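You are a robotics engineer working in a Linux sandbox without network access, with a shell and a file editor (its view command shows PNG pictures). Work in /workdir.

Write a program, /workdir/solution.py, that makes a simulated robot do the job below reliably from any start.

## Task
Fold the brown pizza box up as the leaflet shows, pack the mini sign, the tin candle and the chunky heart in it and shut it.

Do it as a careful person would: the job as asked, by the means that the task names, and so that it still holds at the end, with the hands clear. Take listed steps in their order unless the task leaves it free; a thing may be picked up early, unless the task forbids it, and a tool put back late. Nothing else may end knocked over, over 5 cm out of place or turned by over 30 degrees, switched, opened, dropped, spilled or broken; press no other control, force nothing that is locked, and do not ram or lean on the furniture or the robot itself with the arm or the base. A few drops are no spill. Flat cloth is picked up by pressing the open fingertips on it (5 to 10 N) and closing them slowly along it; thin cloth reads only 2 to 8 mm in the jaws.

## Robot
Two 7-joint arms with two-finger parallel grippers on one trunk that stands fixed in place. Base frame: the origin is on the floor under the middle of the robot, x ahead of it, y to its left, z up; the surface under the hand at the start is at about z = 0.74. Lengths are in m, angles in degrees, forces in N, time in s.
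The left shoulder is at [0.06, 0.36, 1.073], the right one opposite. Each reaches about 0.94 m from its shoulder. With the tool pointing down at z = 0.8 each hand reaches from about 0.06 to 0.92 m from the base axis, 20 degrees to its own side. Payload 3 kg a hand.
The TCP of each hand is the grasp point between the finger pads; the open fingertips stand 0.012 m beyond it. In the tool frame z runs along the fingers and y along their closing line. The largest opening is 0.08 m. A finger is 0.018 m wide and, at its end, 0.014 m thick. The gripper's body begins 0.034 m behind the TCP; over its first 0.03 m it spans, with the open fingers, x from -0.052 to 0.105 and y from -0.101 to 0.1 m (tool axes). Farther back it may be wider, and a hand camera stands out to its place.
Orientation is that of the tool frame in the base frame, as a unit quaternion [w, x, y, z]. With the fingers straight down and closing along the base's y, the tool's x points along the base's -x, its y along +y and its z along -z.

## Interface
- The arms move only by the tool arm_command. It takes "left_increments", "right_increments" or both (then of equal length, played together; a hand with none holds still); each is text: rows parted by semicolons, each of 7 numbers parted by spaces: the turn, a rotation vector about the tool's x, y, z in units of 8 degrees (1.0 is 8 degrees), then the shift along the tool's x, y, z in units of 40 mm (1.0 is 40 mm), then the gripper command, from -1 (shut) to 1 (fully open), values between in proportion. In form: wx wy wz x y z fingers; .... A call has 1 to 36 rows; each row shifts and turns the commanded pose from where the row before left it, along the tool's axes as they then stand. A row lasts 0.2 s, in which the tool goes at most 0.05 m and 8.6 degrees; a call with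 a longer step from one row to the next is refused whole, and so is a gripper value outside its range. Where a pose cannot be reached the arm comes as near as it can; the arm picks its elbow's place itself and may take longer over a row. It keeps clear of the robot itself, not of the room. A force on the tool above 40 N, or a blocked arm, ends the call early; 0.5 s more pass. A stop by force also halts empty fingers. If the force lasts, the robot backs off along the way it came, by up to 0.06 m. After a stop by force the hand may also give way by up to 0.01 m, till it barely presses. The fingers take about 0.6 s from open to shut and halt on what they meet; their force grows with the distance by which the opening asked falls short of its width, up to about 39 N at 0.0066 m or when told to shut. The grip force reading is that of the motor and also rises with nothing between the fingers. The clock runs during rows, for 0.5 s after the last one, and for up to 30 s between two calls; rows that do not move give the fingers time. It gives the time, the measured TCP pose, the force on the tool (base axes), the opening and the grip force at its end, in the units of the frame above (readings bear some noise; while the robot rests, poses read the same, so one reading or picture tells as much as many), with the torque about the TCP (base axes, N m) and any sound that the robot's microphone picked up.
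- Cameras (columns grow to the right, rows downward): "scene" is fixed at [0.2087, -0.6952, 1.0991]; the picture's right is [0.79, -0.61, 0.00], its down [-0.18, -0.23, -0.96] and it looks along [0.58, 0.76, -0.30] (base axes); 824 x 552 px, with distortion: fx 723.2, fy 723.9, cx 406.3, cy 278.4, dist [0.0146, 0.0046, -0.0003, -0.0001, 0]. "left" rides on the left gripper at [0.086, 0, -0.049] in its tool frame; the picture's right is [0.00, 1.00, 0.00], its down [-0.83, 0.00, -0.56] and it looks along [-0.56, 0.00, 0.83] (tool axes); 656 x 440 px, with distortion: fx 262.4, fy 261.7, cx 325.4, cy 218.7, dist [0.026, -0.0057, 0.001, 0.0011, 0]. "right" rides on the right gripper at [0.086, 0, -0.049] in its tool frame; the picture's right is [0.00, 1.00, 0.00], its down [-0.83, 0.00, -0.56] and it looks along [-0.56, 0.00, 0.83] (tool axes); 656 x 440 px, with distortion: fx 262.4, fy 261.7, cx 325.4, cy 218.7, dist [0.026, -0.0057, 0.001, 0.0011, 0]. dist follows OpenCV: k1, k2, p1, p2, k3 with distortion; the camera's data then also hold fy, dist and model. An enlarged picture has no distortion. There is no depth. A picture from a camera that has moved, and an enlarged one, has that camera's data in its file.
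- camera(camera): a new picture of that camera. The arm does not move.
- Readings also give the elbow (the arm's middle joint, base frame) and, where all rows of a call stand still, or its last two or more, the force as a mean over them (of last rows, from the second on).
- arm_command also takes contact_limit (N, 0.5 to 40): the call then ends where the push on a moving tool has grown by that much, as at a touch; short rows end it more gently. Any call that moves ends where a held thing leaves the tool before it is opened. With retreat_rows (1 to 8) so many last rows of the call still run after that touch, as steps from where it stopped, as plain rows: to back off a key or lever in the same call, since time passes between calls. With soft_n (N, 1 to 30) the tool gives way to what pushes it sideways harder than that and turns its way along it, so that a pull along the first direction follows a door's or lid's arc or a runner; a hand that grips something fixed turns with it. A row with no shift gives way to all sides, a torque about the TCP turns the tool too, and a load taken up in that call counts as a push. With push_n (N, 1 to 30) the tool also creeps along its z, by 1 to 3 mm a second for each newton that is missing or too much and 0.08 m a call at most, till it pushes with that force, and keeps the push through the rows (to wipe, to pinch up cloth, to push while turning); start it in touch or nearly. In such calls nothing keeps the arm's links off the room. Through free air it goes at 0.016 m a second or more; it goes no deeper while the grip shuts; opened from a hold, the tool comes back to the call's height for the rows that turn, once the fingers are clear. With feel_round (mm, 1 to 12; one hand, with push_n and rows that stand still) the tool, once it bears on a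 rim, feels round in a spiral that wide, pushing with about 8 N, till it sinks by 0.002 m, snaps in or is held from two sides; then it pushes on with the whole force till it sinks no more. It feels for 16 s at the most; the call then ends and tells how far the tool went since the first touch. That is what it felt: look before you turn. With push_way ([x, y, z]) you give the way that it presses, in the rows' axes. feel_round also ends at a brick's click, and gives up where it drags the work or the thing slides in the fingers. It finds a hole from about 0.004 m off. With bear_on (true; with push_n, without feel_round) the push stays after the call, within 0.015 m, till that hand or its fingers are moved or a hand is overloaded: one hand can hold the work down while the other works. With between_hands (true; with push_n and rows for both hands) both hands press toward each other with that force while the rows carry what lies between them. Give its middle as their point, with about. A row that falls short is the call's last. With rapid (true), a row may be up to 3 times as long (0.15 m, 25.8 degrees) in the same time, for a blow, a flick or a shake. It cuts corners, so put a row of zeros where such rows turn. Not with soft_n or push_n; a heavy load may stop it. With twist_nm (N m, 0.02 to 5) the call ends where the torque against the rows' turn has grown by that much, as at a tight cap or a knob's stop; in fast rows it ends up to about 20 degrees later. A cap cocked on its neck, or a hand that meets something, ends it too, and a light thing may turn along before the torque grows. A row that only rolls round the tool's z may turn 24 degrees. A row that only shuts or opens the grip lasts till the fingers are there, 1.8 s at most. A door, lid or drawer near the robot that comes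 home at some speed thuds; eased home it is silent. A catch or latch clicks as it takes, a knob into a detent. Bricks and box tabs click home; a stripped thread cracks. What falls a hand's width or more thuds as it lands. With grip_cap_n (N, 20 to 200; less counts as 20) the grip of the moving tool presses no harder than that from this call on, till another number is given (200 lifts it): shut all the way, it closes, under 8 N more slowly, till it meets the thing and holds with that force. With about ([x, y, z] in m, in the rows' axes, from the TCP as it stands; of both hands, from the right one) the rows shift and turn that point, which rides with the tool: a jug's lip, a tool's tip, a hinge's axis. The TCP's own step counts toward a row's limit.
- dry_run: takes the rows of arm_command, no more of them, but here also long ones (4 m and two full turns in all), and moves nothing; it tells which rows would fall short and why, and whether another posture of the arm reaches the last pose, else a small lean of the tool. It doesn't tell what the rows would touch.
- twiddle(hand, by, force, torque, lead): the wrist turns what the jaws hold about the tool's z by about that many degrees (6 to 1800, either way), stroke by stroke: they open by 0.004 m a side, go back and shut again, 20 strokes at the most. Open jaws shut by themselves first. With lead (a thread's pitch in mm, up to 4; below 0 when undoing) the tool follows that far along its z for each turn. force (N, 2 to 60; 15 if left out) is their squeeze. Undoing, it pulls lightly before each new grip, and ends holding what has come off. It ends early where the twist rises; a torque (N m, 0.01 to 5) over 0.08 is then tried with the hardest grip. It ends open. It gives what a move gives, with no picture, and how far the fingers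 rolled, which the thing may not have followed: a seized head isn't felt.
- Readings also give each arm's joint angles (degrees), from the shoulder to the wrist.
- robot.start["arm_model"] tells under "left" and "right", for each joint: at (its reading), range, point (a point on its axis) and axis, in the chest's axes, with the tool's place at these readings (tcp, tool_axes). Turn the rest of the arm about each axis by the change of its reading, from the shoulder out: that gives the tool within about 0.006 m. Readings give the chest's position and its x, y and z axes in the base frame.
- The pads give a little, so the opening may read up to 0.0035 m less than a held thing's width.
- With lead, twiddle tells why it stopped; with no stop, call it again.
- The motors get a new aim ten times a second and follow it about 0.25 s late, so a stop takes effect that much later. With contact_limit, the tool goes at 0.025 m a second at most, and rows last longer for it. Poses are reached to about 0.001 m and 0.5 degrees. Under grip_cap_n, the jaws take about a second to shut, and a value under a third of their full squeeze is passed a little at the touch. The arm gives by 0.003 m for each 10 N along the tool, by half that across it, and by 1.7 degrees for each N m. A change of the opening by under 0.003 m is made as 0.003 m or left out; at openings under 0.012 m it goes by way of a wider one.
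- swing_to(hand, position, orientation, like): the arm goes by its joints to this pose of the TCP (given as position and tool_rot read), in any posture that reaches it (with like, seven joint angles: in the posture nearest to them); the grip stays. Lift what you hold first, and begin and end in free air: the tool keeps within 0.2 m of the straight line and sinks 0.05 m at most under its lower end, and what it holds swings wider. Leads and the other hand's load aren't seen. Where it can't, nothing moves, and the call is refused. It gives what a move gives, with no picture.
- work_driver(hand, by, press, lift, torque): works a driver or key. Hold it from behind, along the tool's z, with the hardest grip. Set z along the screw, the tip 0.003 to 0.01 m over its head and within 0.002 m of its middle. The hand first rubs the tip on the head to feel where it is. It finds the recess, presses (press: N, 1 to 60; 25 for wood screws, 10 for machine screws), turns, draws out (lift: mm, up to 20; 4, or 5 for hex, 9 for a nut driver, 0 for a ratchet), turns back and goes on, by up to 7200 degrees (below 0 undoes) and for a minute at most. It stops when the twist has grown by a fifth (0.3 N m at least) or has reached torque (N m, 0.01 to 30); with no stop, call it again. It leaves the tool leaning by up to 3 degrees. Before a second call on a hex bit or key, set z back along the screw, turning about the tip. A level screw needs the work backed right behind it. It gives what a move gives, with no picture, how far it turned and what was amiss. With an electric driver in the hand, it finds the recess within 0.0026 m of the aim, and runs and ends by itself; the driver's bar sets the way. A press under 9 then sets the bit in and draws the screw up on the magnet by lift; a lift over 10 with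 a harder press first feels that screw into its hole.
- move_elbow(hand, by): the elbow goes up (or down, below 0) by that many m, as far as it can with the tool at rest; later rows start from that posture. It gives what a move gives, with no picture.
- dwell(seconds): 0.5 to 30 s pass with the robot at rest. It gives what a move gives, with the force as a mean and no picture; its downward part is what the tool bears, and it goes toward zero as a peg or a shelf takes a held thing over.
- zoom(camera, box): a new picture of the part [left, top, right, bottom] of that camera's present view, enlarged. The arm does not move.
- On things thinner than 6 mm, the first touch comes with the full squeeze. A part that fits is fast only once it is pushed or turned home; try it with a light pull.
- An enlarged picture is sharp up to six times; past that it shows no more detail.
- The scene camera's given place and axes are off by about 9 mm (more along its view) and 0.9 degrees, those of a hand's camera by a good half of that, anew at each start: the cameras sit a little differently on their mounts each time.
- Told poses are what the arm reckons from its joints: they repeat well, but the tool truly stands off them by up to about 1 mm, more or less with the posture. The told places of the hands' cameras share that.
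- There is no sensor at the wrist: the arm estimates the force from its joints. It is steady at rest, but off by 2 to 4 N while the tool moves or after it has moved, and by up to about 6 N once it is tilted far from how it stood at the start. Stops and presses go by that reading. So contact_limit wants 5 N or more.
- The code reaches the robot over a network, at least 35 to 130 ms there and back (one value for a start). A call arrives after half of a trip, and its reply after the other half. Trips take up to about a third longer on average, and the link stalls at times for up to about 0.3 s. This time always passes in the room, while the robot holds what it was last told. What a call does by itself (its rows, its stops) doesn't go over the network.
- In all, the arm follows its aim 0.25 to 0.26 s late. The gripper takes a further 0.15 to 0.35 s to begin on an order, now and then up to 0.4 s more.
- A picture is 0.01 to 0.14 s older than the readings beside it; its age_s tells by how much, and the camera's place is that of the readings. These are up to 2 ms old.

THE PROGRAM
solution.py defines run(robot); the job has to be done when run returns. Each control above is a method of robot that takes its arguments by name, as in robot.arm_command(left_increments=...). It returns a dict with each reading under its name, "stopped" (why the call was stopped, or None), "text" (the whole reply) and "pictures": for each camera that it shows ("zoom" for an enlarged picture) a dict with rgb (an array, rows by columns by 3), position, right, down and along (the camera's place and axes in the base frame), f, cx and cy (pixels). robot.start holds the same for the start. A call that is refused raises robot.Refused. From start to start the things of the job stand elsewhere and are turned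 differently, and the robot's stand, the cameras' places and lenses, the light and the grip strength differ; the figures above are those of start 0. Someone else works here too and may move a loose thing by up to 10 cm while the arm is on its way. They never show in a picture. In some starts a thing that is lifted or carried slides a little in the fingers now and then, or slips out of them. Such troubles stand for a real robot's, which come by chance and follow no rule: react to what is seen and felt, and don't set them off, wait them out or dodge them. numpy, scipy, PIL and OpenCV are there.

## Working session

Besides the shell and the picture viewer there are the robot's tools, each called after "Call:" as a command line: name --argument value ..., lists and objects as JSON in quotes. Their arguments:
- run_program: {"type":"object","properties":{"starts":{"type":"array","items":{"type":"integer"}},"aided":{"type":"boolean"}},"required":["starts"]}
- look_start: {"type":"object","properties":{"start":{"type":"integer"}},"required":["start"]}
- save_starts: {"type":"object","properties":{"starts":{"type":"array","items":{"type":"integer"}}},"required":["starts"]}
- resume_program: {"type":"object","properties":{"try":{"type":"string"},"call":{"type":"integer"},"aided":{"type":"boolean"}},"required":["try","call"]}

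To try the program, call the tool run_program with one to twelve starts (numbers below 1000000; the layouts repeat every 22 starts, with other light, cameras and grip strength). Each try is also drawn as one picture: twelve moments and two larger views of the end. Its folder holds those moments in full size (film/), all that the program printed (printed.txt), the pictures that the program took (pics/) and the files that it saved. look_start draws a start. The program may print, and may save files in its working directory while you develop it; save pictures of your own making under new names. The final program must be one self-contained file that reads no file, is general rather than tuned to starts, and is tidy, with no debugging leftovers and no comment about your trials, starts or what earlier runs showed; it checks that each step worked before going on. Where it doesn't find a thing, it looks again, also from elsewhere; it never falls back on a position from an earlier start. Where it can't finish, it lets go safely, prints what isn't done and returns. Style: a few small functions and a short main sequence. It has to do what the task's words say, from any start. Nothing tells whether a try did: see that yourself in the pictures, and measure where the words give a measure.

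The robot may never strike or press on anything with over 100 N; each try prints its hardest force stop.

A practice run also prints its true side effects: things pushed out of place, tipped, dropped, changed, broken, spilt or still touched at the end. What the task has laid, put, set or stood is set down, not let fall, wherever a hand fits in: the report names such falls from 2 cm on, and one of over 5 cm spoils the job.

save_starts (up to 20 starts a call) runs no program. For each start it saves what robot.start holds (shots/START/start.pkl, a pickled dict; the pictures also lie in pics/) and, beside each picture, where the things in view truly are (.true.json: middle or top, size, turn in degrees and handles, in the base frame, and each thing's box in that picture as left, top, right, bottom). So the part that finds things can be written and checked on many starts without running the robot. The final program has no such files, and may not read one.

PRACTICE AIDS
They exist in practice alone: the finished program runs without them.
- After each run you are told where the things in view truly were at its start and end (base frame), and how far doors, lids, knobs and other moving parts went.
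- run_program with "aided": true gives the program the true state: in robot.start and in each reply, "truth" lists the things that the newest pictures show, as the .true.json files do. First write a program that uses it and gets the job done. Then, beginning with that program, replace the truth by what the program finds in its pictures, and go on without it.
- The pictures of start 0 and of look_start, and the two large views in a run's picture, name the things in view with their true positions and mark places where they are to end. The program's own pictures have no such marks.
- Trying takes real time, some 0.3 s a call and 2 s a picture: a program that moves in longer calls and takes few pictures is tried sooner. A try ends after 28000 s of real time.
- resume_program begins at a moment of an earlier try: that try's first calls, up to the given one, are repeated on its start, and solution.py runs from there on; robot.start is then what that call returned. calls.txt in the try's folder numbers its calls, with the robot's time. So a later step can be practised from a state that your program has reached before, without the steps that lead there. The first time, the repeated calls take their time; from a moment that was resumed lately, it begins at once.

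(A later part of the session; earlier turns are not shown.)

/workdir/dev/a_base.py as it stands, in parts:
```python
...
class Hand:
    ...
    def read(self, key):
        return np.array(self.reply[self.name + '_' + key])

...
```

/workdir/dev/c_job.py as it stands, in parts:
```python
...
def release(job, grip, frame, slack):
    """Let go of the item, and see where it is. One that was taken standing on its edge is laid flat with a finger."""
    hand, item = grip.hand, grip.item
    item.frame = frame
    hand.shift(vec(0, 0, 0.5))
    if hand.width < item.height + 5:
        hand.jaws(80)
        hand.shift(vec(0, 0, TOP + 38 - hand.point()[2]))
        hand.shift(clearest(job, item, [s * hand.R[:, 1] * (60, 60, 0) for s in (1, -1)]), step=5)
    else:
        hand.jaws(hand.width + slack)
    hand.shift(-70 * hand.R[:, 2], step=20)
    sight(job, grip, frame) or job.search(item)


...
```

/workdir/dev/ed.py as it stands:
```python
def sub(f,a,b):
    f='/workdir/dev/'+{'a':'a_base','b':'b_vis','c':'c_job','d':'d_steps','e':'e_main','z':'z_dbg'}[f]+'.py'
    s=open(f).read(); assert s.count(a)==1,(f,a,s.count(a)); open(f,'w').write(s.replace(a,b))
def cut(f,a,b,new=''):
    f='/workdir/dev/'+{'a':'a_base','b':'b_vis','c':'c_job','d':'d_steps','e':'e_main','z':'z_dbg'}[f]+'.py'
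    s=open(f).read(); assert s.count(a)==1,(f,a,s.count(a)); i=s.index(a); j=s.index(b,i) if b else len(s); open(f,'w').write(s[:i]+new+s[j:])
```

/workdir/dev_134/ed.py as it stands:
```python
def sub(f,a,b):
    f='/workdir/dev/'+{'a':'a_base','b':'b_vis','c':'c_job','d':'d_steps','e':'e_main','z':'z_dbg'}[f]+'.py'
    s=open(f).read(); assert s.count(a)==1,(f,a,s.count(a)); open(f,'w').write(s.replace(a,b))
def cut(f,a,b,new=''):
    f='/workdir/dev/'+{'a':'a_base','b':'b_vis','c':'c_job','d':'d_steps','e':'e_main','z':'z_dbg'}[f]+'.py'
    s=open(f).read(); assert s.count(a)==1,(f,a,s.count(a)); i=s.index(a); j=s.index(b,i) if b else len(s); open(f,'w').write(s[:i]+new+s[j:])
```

```bash
cd /workdir; cat dev/b_vis.py; cat dev/z_dbg.py; cat dev/sm.py
```

```text
# ------------------------------------------------------------------ seeing

XS, YS = np.arange(330, 1150, 4.0), np.arange(-680, 640, 4.0)


class View:
    """A hand camera's picture, its colours measured against the table's grey.

    `mount` holds the camera's errors: a turn, a shift, and by how many pixels colours bleed."""

    def __init__(self, picture, mount):
        self.mount = mount
        self.eye, self.axes = vec(*picture['position']) * 1000, np.array([picture[k] for k in ('right', 'down', 'along')])
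        self.f, self.c = vec(picture['f'], picture['fy']), vec(picture['cx'], picture['cy'])
        K = vec([self.f[0], 0, self.c[0]], [0, self.f[1], self.c[1]], [0, 0, 1])
        rgb = cv2.GaussianBlur(cv2.undistort(picture['rgb'], K, vec(*picture['dist'])).astype(np.float32) + 1, (0, 0), 0.8)
        sample = self.plan(rgb, np.arange(540, 920, 4), np.arange(-440, 400, 4), 0).reshape(-1, 3)
        sample = sample[sample.min(1) > 50] if (sample.min(1) > 50).any() else rgb.reshape(-1, 3)
        warmth = sample[:, 0] / sample[:, 2]
        self.rgb = rgb / np.median(sample[warmth < np.percentile(warmth, 10) + 0.1], 0)
        red, green, blue = np.moveaxis(self.rgb, 2, 0)
        light, self.warmth = self.rgb.mean(2), red - blue
        self.brown = np.clip(self.warmth / light / 0.15 - 0.7, 0, 1) * (red < 1.8 * green)
        # These two are above 1 on what is red or white, and below it on the table and the card.
        self.red = (red - 2 * green + blue) / light / 0.3
        self.white = light / 1.13 * np.clip(2 - self.warmth / light / 0.11, 0, 1)

    def pixel(self, P):
        q = (P - self.eye) @ self.axes.T @ turn(*self.mount[:3]) + self.mount[3:6]
        return q[..., :2] / np.maximum(q[..., 2:], 1) * self.f + self.c

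    def ground(self, uv):
        """Where the rays through these pixels meet the table's plane."""
        back = turn(*self.mount[:3]).T @ self.axes
        eye = self.eye - self.mount[3:6] @ back
        ray = np.concatenate([(uv - self.c) / self.f, np.ones_like(uv[..., :1])], -1) @ back
        return eye + ray * (TOP - eye[2]) / np.minimum(ray[..., 2:], -0.01)

    @staticmethod
    def read(image, uv):
        """The image at these pixels; NaN at its rim and where the open fingers are."""
        values = cv2.remap(image.astype(np.float32), uv.astype(np.float32), None, cv2.INTER_LINEAR)
        u, v = abs(uv[..., 0] / image.shape[1] - 0.5), uv[..., 1] / image.shape[0]
        values[(u > 0.475) | (v < 0.03) | (v > np.interp(u, (0.12, 0.13, 0.25, 0.475), (0.97, 0.64, 0.64, 0.9)))] = np.nan
        return values

    def plan(self, image, xs, ys, z):
        """The image as a map of the level z above the table."""
        return self.read(image, self.pixel(grid(xs, ys, [TOP + z])[:, :, 0]))

    def card(self, table):
        """For each pixel, from -1 to 1, whether it shows card. Beyond the table's edge, the floor is a redder, paler brown."""
        uv = grid(*map(np.arange, self.brown.shape))[..., ::-1].astype(float)
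        over_table = table.holds(self.ground(uv))
        tone = cv2.blur((self.rgb[..., 1] - self.rgb[..., 2]) / np.maximum(self.warmth, 0.01) + 0.17 * self.warmth / self.rgb.mean(2), (5, 5))
        usual = np.median(np.r_[tone[over_table & (self.brown > 0.9)], 0.64])
        likely = np.where(over_table, 1, np.clip((tone - usual) / 0.025 + 1.3, -1, 1))
        return np.nan_to_num(self.read(self.brown * (1 + likely) - 1, uv))

    def hide(self, points):
        """Take no notice of the colours of the thing that these points span."""
        hidden = cv2.dilate(fill(self.brown.shape, [hull(np.clip(self.pixel(points), -2000, 2000))]), np.ones((13, 13))) > 0
        self.white[hidden] = self.brown[hidden] = np.nan

    def silhouette(self, box, panels=PANELS):
        return fill(self.brown.shape, [self.pixel(box.panel(name, face)) for name, face in box.faces() if name in panels])


def grid(*axes):
    return np.stack(np.meshgrid(*axes, indexing='ij'), -1)


def hull(points):
    return cv2.convexHull(points.astype(np.float32))[:, 0]


def fill(shape, polygons):
    mask = np.zeros(shape, np.float32)
    for polygon in polygons:
        cv2.fillPoly(mask, [np.round(np.clip(polygon, -2000, 2000) * 16).astype(np.int32)], 1, shift=4)
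    return mask


def cells(points):
    """Row and column of these places in a map over XS and YS."""
    return (points[..., :2] - (XS[0], YS[0])) / (XS[1] - XS[0])


def distances(polygons):
    """The map of how far each place is from these polygons."""
    free = 1 - fill((len(XS), len(YS)), [cells(polygon)[:, ::-1] for polygon in polygons])
    return cv2.distanceTransform(free.astype(np.uint8), cv2.DIST_L2, 5) * (XS[1] - XS[0])


def common(views, colour, xs, ys, z):
    """How much of a colour all the views that see a place find there."""
    return np.nan_to_num(np.fmin.reduce([view.plan(getattr(view, colour), xs, ys, z) for view in views]))


def above(plan, level):
    return np.clip((plan - level) / 0.12 + 0.5, 0, 1)


def match(plan, xs, ys, shape, yaws, rim, shadow=(), rim_weight=1):
    """The frame in which a shape best matches a map, and how much it stands out from its rim (0 to 1).

    What the shape covers when shifted by `shadow` may look like it or not."""
    cell, best = xs[1] - xs[0], []
    half, width = int((norm(np.concatenate(shape), axis=1).max() + 3 * rim) / cell), int(rim / cell) * 2 + 1
    plan = np.pad(plan, half)
    for yaw in yaws:
        polygons = [polygon @ turn(0, 0, yaw)[:2, :2].T for polygon in shape]
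        shadows = [hull(np.r_[polygon, polygon + shadow]) for polygon in polygons if len(shadow)]
        inside, most = (fill((2 * half + 1,) * 2, [p[:, ::-1] / cell + half for p in some]) for some in (polygons, polygons + shadows))
        around = cv2.dilate(most, cv2.getStructuringElement(cv2.MORPH_ELLIPSE, (width, width))) - most
        _, score, _, (j, i) = cv2.minMaxLoc(cv2.matchTemplate(plan, inside / inside.sum() - rim_weight * around / around.sum(), cv2.TM_CCORR))
        best.append((score, xs[i], ys[j], yaw))
    score, *pose = max(best)
    return Frame(*pose), score


class Table:
    """The top's edges: the first long line in front of the flat blank, and two lines the top's width apart."""

    WIDTH = 818

    def __init__(self, views, box):
        maps = np.array([view.plan(view.rgb, XS, YS, 0) for view in views])
        maps[:, distances(box.outlines()) <= 12] = np.nan
        # The last two views look back over the edge, and are judged as one.
        across = self.lines(np.hstack(maps[-2:, :, abs(YS + 40) < 380])[None], 40) * (XS < box.at(0, -80)[0])
        if across.max() < 0.1:
            raise Stopped("the table's edge was not seen")
        self.near = np.average(XS, weights=across ** 2 * (abs(XS - XS[across >= max(0.1, across.max() / 2)].max() + 2) < 7))
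        along = self.lines(maps[:, abs(XS - self.near - 200) < 185].swapaxes(1, 2), 10)
        rights = np.arange(YS[0], YS[-1] - self.WIDTH)
        both = np.interp(rights, YS, along) * np.interp(rights + self.WIDTH, YS, along)
        if both.max() < 0.02:
            raise Stopped("the table's sides were not seen")
        self.right, self.left = rights[both.argmax()] + vec(0, self.WIDTH)

    @staticmethod
    def lines(maps, least):
        """For each row of the maps, the change of colour across most of it, in the view that shows it best."""
        steps = norm(maps[:, 2:] - maps[:, :-2], axis=-1)
        return np.pad(np.max([[np.percentile(row[row > 0], 35) if (row > 0).sum() > least else 0 for row in rows] for rows in steps], 0), 1)

    def holds(self, P, margin=0):
        return (P[..., 0] > self.near + margin) & (P[..., 1] > self.right + margin) & (P[..., 1] < self.left - margin)


def find_leaflet(views, box, table):
    """Points all over the front and the ends of the wedge that the leaflet forms as it leans back from its lower edge."""
    where = table.holds(grid(XS, YS), 10) & (abs(XS - table.near - 400) < 130)[:, None] & (distances(box.outlines()) > 4)
    printed = [np.maximum(above(view.plan(view.white, XS, YS, 5), 1), view.plan(view.brown, XS, YS, 5)) for view in views]
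    foot, score = match(np.nan_to_num(np.fmin.reduce(printed)) * where, XS, YS, [vec(*rect(0, 24, -210, 210))], range(-30, 31, 2), 28, (400, 0))
    if score < 0.4:
        raise Stopped('the leaflet was not seen')
    return np.array([foot.at(x, y, z) for x in range(0, 136, 6) for y in range(-216, 217, 12) for z in range(2 * x * (abs(y) < 216), 2 * x + 1, 12)])


def find_box(views, angles):
    """Roughly where the box is, from the brown that is seen."""
    footprint = [outline[:, :2] for outline in Box(0, 0, 0, angles).outlines() if outline[:, 2].max() < TOP + 70]
    frame, _ = match(common(views, 'brown', XS, YS, 3), XS, YS, footprint, range(-180, 180, 3), 20)
    return Box(*frame.o[:2], frame.yaw, angles)


def guess_angles(views, box, table, expected):
    """Bend these creases and slide the box lengthwise, so that its silhouette best covers what looks like card."""
    evidence = [view.card(table) for view in views]

    def support(bent):
        surprise = sum(abs(bent.angles[crease] - angle) for crease, angle in expected.items())
        # Packed items that show speak against a lid over them.
        return sum((view.silhouette(bent) * e + view.silhouette(bent, ['lid']) * np.minimum(e, 0)).sum() for view, e in zip(views, evidence)) - 2 * surprise

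    sprung, unchanged = ({crease: 0.55 * angle for crease, angle in expected.items()}, {crease: box.angles.get(crease, 0) for crease in expected})
    box = max([box.bent(angles).moved(box.sub(0, y, 0)) for angles in (expected, sprung, unchanged) for y in range(-36, 37, 12)], key=support)
    for crease in expected:
        box = max(box, *[box.bent({crease: angle}) for angle in range(0, 111, 10)], key=support)
    return box


def edge_marks(view, box, reach):
    """Points on the box's silhouette, panel by panel, with where their edge is seen and the way across it."""
    mask, steps, marks = view.silhouette(box), np.arange(-reach - 2, reach + 2.1, 0.5), []
    for name, face in box.faces():
        points, sides = along_outline(face, 5)
        uv = view.pixel(box.panel(name, points))
        along = view.pixel(box.panel(name, points + 0.01 * sides)) - uv
        across = along[:, ::-1] * (1, -1) / (norm(along, axis=1, keepdims=True) + 1e-9)
        cover = view.read(mask, uv[:, None] + across[:, None] * vec(-4, -2, 2, 4)[:, None])
        across *= np.where(cover[:, :1] > 0.5, 1, -1)
        warmth, brown = (view.read(image, uv[:, None] + across[:, None] * steps[:, None]) for image in (view.warmth, view.brown))
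        fall = np.nan_to_num((warmth[:, :-8] - warmth[:, 8:]) * (brown[:, :-8] - brown[:, 8:] > 0.4))
        weights = np.fmax(-np.diff(warmth), 0) ** 2 * (abs(np.arange(len(steps) - 1) - fall.argmax(1)[:, None] - 3.5) < 5)
        seen = uv + across * (weights @ (steps[1:] - 0.25) / (weights.sum(1) + 1e-9))[:, None]
        keep = (abs(cover @ (1, 1, -1, -1)) == 2) & np.isfinite(warmth).all(1) & (fall.max(1) > 0.1)
        if keep.any():
            marks.append((view, name, points[keep], seen[keep], across[keep]))
    return marks


def fit_box(views, box, creases=(), mounts=()):
    """Fit the box's place, these creases and these camera mounts to the edges seen. None if the edges disagree."""
    x = start = vec(*box.o[:2], box.yaw, *[box.angles[crease] for crease in creases], *np.ravel(mounts))
    spread = vec(20, 20, 5, *[4] * len(creases), *[0.5, 0.5, 0.5, 5, 5, 7, 1] * len(mounts))

    def state(x):
        for mount, value in zip(mounts, x[3 + len(creases):].reshape(-1, 7)):
            mount[:] = value
        return Box(*x[:3], {**box.angles, **dict(zip(creases, x[3:]))})

    def misses(x):
        now = state(x)
        return np.concatenate([[], *[((view.pixel(now.panel(name, points)) - seen) * across).sum(1) + view.mount[6]
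                                     for view, name, points, seen, across in marks]])

    for reach in (14, 10, 6, 6):
        marks = [mark for view in views for mark in edge_marks(view, state(x), reach)]
        x = least_squares(lambda x: np.r_[np.arctan(misses(x) * 4 / reach) * reach / 4, (x - start) / spread], x, x_scale=spread, max_nfev=8).x
    agree = abs(misses(x)) < 2
    return state(x) if agree.sum() > max(70, 0.7 * len(agree)) else None


class Item:
    """A thing to pack. It is gripped across its own y axis, and looks the same when turned by `period`."""

    def __init__(self, name, colour, outline, height, width, period, spot):
        self.name, self.colour, self.outline, self.height = name, colour, np.array(outline), height
        self.width, self.period, self.spot, self.frame = width, period, spot, None

    def points(self, frame):
        rim = along_outline(self.outline, 8)[0]
        return np.c_[np.tile(rim, (2, 1)), np.repeat((self.height - 12, self.height), len(rim))] @ frame.R.T + frame.o

    def gone(self, views):
        """Whether bare table shows where the item was."""
        top = np.array([[self.frame.at(*p, self.height) for p in along_outline(0.7 * self.outline, 4)[0]]])
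        own, brown = (vec(*[view.read(getattr(view, colour), view.pixel(top)).mean() for view in views]) for colour in (self.colour, 'brown'))
        return ((own < 1) & (brown < 0.2)).any() and not (own > 1).any()

    def best_match(self, views, xs, ys, yaws, flank=()):
        """Where the item's top matches best, be it in light or in shade; None if it is not clearly seen."""
        lettering = np.ones((int(2.5 / (xs[1] - xs[0])) * 2 + 1,) * 2)
        plan = cv2.morphologyEx(common(views, self.colour, xs, ys, self.height), cv2.MORPH_CLOSE, lettering)
        matches = [match(above(plan, level), xs, ys, [self.outline], yaws, 10, flank, 2) for level in (0.7, 0.85, 1, 1.12)]
        frame, score = max(matches, key=lambda found: found[1])
        return frame if score > 0.64 else None

    def find(self, views, table):
        """Look for the item all over the table; True if it is seen."""
        xs, ys = np.arange(table.near - 20, table.near + 530, 2.5), np.arange(table.right - 20, table.left + 20, 2.5)
        frame = self.best_match(views, xs, ys, range(0, self.period, 6))
        if frame:
            self.frame = frame
            self.sight(min(views, key=lambda view: norm(view.eye - frame.o)), 70)
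        return bool(frame)

    def sight(self, view, around=150):
        """Place the item exactly from one close view, in which its flanks show too; True if it is seen."""
        frame = self.frame
        for reach, cell in ((around, 2), (60, 0.7)):
            xs, ys = (np.arange(-reach, reach, cell) + frame.o[i] for i in (0, 1))
            yaws = range(0, self.period, 6) if cell > 1 else frame.yaw + np.arange(-6, 6.1, 1.5) * (self.period > 1)
            frame = self.best_match([view], xs, ys, yaws, (view.eye - frame.o)[:2] * self.height / (view.eye[2] - TOP))
            if not frame:
                return False
        self.frame = frame
        return True

    def patch(self, views, box):
        """What shows of the item in or beside the box, however it lies: its points at the height where the views agree best."""
        xs, ys = (np.arange(-110, 110, 2.0) + self.frame.o[i] for i in (0, 1))
        patches = []
        for z in range(16, 66, 3):
            points = grid(xs, ys, [TOP + z])[:, :, 0]
            level = np.where(abs(box.local(points)[..., :2]).max(2) < 84, 0.7, 1)
            labels, count = ndimage.label(ndimage.binary_closing(common(views, self.colour, xs, ys, z) > level, iterations=2))
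            patches += [points[labels == label] for label in range(1, count + 1) if 100 < (labels == label).sum() < 1500]
        return max(patches, key=lambda points: len(points) * (200 + points[0, 2] - TOP), default=None)


def things_to_pack():
    """The items, each with its place in the box and the heading of the hand that sets it there."""
    a = np.arange(0, 360, 10)
    heart = np.c_[28 * sin(a) ** 3, 1.76 * (2.5 + 13 * cos(a) - 5 * cos(2 * a) - 2 * cos(3 * a) - cos(4 * a))]
    return [Item('mini sign', 'white', rect(-45, 45, -25, 25), 22, 49.3, 180, (-28, 19, 270)),
            Item('tin candle', 'white', 25.5 * np.c_[cos(a), sin(a)], 32, 52.7, 1, (42, 25, 360)),
            Item('chunky heart', 'red', heart, 20, 48.8, 360, (26, -47, 90))]


# ---- development only
import pickle, time
np.set_printoptions(precision=1, suppress=True, linewidth=200)
NAMES = {'left side': 'far side', 'right side': 'near side', 'left front ear': 'far front ear', 'right front ear': 'near front ear', 'left back ear': 'far back ear',
         'right back ear': 'near back ear', 'left lid wing': 'far wing', 'right lid wing': 'near wing', 'lid flap': 'flap'}
D = {'n': 0, 'T': {}, 'job': None, 't': 0}
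def short(n): return 'FW' if n == 'front wall' else ''.join(w[0] for w in n.split()) if ' ' in n else n
def true_pose(T):
    A, B = [], []
    for n, a in (('', (0, 0)), (' right side', (-86.6, 0)), (' left side', (86.6, 0)), (' front wall', (0, 91.5)), (' back wall', (0, -91.5))):
        t = T.get('brown pizza box' + n)
        if t: A.append(a); B.append(t.get('pivot', t['centre'])[:2])
    if len(A) < 2: return None
    A, B = np.array(A), np.array(B) * 1000; a, b = A - A.mean(0), B - B.mean(0)
    yaw = np.degrees(np.arctan2((a[:, 0] * b[:, 1] - a[:, 1] * b[:, 0]).sum(), (a * b).sum()))
    return vec(*(B.mean(0) - turn(0, 0, yaw)[:2, :2] @ A.mean(0)), yaw)
def log(*a):
    print('%d/%ds' % (D['n'], D['t']), *a, file=open('log.txt', 'a'))
    if D.get('echo'): print('%d/%ds' % (D['n'], D['t']), *a)
class Spy:
    def __init__(self, robot): self.r, self.start, self.Refused = robot, robot.start, robot.Refused
    def __getattr__(self, k):
        def call(**kw):
            D['n'] += 1
            r = getattr(self.r, k)(**kw)
            D['t'] = r.get('time', D['t'])
            if k not in ('camera', 'dry_run'):
                import traceback
                where = ' '.join('%s:%d' % (f.name, f.lineno) for f in traceback.extract_stack()[:-1] if f.name not in ('g', 'go', 'play', 'run', 'attempt', '<module>'))[-90:]
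                with open('trace.pkl', 'ab') as f: pickle.dump((D['n'], where, kw, {a: b for a, b in r.items() if a not in ('pictures', 'truth')}), f)
            D['T'].update({t['name']: t for t in r.get('truth') or []} if k == 'camera' else {})
            for l in r['text'].split('\n'):
                if 'heard' in l: log('  ', l)
            if 'held thing' in (r.get('stopped') or ''): log('  ', r['stopped'][:60])
            return r
        return call
def _stopped(self, *a): Exception.__init__(self, *a); log('  STOP', str(a[0])[:150], [h.pose()[0] - h.p for h in D['job'].hands] if 'short' in str(a[0]) else '')
Stopped.__init__ = _stopped
def report(job, tag, expected=()):
    T, b = D['T'], job.box
    A = {NAMES.get(n[16:], n[16:]): t['now'] for n, t in T.items() if 'now' in t}
    tp = true_pose(T)
    log(tag, vec(*b.o[:2], b.yaw), '' if tp is None else 'err %s' % (vec(*b.o[:2], b.yaw) - tp), ' '.join('%s=%.0f(%s)' % (short(c), b.angles[c], '%.0f' % A[c] if c in A else '') for c in expected))
def save(job, tag):
    state = {k: (vars(v) if isinstance(v, (Frame, Table)) else v) for k, v in vars(job).items() if k in ('box', 'table', 'leaflet', 'station', 'stances')}
    state.update(mounts=[h.mount for h in job.hands], items=[i.frame and vars(i.frame) for i in job.items], packed=len(job.packed), clicks=job.left.clicks + job.right.clicks)
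    pickle.dump(state, open('state_%d.pkl' % D['n'], 'wb'))
def restore(robot, s):
    job = Job(Spy(robot))
    def make(cls, d):
        if d is None: return None
        o = cls.__new__(cls); o.__dict__.update(d); return o
    job.box, job.table, job.station, job.leaflet = make(Box, s['box']), make(Table, s['table']), make(Frame, s['station']), s['leaflet']
    job.stances = [x for x in (OVER_BLANK, OVER_TRAY, OVER_STATION) if x == s['stances']][0] if s['stances'] in (OVER_BLANK, OVER_TRAY, OVER_STATION) else OVER_STATION
    for h, m in zip(job.hands, s['mounts']): h.mount[:] = m
    for i, f in zip(job.items, s['items']): i.frame = make(Frame, f)
    job.packed = job.items[:s['packed']]
    if job.box.angles.get('front wall') == 89.3 or s.get('clicks', 0) > 1: job.locked = TRAY; job.box = job.box.bent(TRAY); job.left.clicks = 2
    return job
def wrap(owner, name, after):
    f = owner[name] if isinstance(owner, dict) else getattr(owner, name)
    def g(*a, **k):
        r = f(*a, **k); after(r, *a, **k); return r
    g.__name__ = name
    owner.__setitem__(name, g) if isinstance(owner, dict) else setattr(owner, name, g)
def item_err(item):
    t = D['T'].get(item.name)
    return '%s %s' % (vec(*item.frame.o[:2], item.frame.yaw), '' if not t else 'err %s' % vec(*(item.frame.o[:2] - vec(*t['centre'][:2]) * 1000), (item.frame.yaw - t['yaw'] + item.period / 2) % item.period - item.period / 2))
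def _survey(r, job):
    report(job, 'survey'); log(' table', vec(job.table.near, job.table.right, job.table.left), 'leaflet', job.leaflet[0, :2], job.leaflet[36, :2], [h.mount for h in job.hands])
    log(' ', *[item_err(i) for i in job.items]); save(job, '')
wrap(Job, '__init__', lambda r, job, robot: D.update(job=job))
wrap(Job, 'survey', _survey)
_views = Job.views
def _fresh(self, *a):
    D['T'] = {}; return _views(self, *a)
Job.views = _fresh
wrap(Job, 'look', lambda r, job, expected=(): (report(job, ' look', expected), save(job, '')))
wrap(Job, 'search', lambda r, job, item, views=(): log('  searched', item.name, item_err(item)))
wrap(Item, 'sight', lambda r, item, view, a=0: a or log('  sight', item.name, r, item_err(item)))
wrap(globals(), 'fit_box', lambda r, *a, **k: r or log('  fit failed'))
wrap(globals(), 'choose_grip', lambda g, job, item, o: log('  grip', item.name, g.hand.name, type(g).__name__[0], 'h %.0f' % g.hand.angles(g.pose(item.frame)[1])[0], g.pitch, g.roll, 'room %.0f' % g.clearance(item.frame, obstacles_to(job, item))))
wrap(Item, 'patch', lambda r, item, views, box: log('  patch', None if r is None else (len(r), box.local(r.mean(0))), 'true', item.name in D['T'] and box.local(vec(*D['T'][item.name]['centre']) * 1000)))
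wrap(globals(), 'pick', lambda g, job, item: log('  held %.1f' % g.hand.width))
wrap(globals(), 'lower', lambda r, job, g, f, level: log('  lowered %.1f' % r, vec(*f.o[:2], f.yaw), 'w %.1f' % g.hand.width))
_attempt = attempt
def attempt(job, posture, move, *a):
    log(move.__name__); _attempt(job, posture, move, *a)
_run = run
def _bite(level, pad, length, force): log('   bite', force, 'level %.1f' % level, pad.where(), pad.hand.read('wrist_force') @ pad.crease.R)
wrap(globals(), 'bite', _bite)
_go = Hand.go
def _g(self, *way, **k):
    r = _go(self, *way, **k)
    if len(way) == 36 or len(way) == 8 and 'push' in k: log('   arc', len(way), D['job'].box.local(self.point()), self.read('wrist_force') @ D['job'].box.R)
    return r
Hand.go = _g
def run(robot): _run(Spy(robot))
SEEN = {}
def peek(tag, hand=None, cams=('scene',)):
    job = D['job']
    T = {t['name']: t for c in cams for t in job.robot.camera(camera=c).get('truth') or []}
    A = {short(NAMES.get(n[16:], n[16:])): t['now'] for n, t in T.items() if 'now' in t}
    tp = true_pose(T)
    log('  ', tag, '|', ' '.join('%s=%.0f' % (k, a) for k, a in A.items() if abs(a - SEEN.get(k, 0)) > 0.9), '|', tp,
        '' if hand is None else '| tip %s F %s w %.1f' % (job.box.local(hand.point()), hand.read('wrist_force') @ job.box.R, hand.width))
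    SEEN.update({k: v for k, v in A.items() if abs(v - SEEN.get(k, 0)) > 0.9})
def trace(name='left', cams=('scene',)):
    go = Hand.go
    def g(self, *a, **k):
        r = go(self, *a, **k)
        if self.name in name: peek(self.name[0] + ' ' + ' '.join(k), self, cams)
        return r
    Hand.go = g
_view_init = View.__init__
def _vi(self, picture, mount):
    _view_init(self, picture, mount); self.raw = {**picture, 'rgb': cv2.imencode('.png', picture['rgb'])[1]}
View.__init__ = _vi
_measure = Job.measure
def _m(self, views, box, creases):
    if not hasattr(views[0], 'saved'):
        views[0].saved = True
        pickle.dump(dict(views=[(v.raw, v.mount.copy()) for v in views], box=vars(self.box.moved(box)), creases=dict(creases), table=vars(self.table), truth=D['T']), open('look_%d.pkl' % D['n'], 'wb'))
    return _measure(self, views, box, creases)
Job.measure = _m
import sys,glob,re,os
# compact summary of runs: sequence of moves, stops, grips, odd looks
for run in sys.argv[1:]:
  for d in sorted(glob.glob('/workdir/runs/%s_start*'%run)):
    out=[]; last=lastlook=''
    for l in open(d+'/log.txt'):
        n,rest=l.strip().split(' ',1); n=n.split('/')[0]; r=rest.strip()
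        if re.fullmatch(r'\w+',r): out.append(''.join(w[0] for w in r.split('_'))+'@'+n if r!=last else 'AGAIN:'+r+'@'+n); last=r
        elif 'STOP' in r: out.append('['+n+' '+re.sub(r'stopped in |the |force on tool|; commanded.*|\(readings.*|\[array.*','',re.sub('the ','',r))[5:70]+']')
        elif r.startswith('grip'): out.append('{%s %s'%(n,' '.join(r.split()[2:]).replace('room ','r')) +'}')
        elif r.startswith('heard') and 'click' not in r: out.append('<%s %s>'%(n,r[7:40]))
        elif r.startswith('lowered'): out.append('low'+r.split()[1])
        elif r.startswith('bite'): out.append('b')
        elif 'fit failed' in r: out.append('FITFAIL@'+n)
        elif r.startswith('sight') and 'False' in r: out.append('NOSIGHT@'+n)
        elif r.startswith('searched') and int(n)>8: out.append('search@'+n)
        elif r.startswith('look'):
            m=re.search(r'err \[(.*?)\]',r)
            if m and max(abs(float(x)) for x in m[1].split())>2.6: out.append('ERR@%s[%s]'%(n,m[1]))
            for k,a,b in re.findall(r'(\w+)=(-?\d+)\((-?\d+)\)',r):
                if abs(int(a)-int(b))>16: out.append('ANG@%s:%s=%s(%s)'%(n,k,a,b))
            lastlook=r
    print(os.path.basename(d),' '.join(out).replace('b b','bb').replace('b b','bb'),'| END',lastlook.split(']')[-1], open(d+'/printed.txt').read().strip()[-200:] if os.path.exists(d+'/printed.txt') else '')
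```

```bash
cd /workdir; python3 - <<'E'
exec(open('/workdir/dev/ed.py').read())
sub('c', "if hand.width < item.height + 5:", "if hand.width < (item.height + item.width) / 2:")
E
sh dev/build dbg
```

```text
(no output)
```

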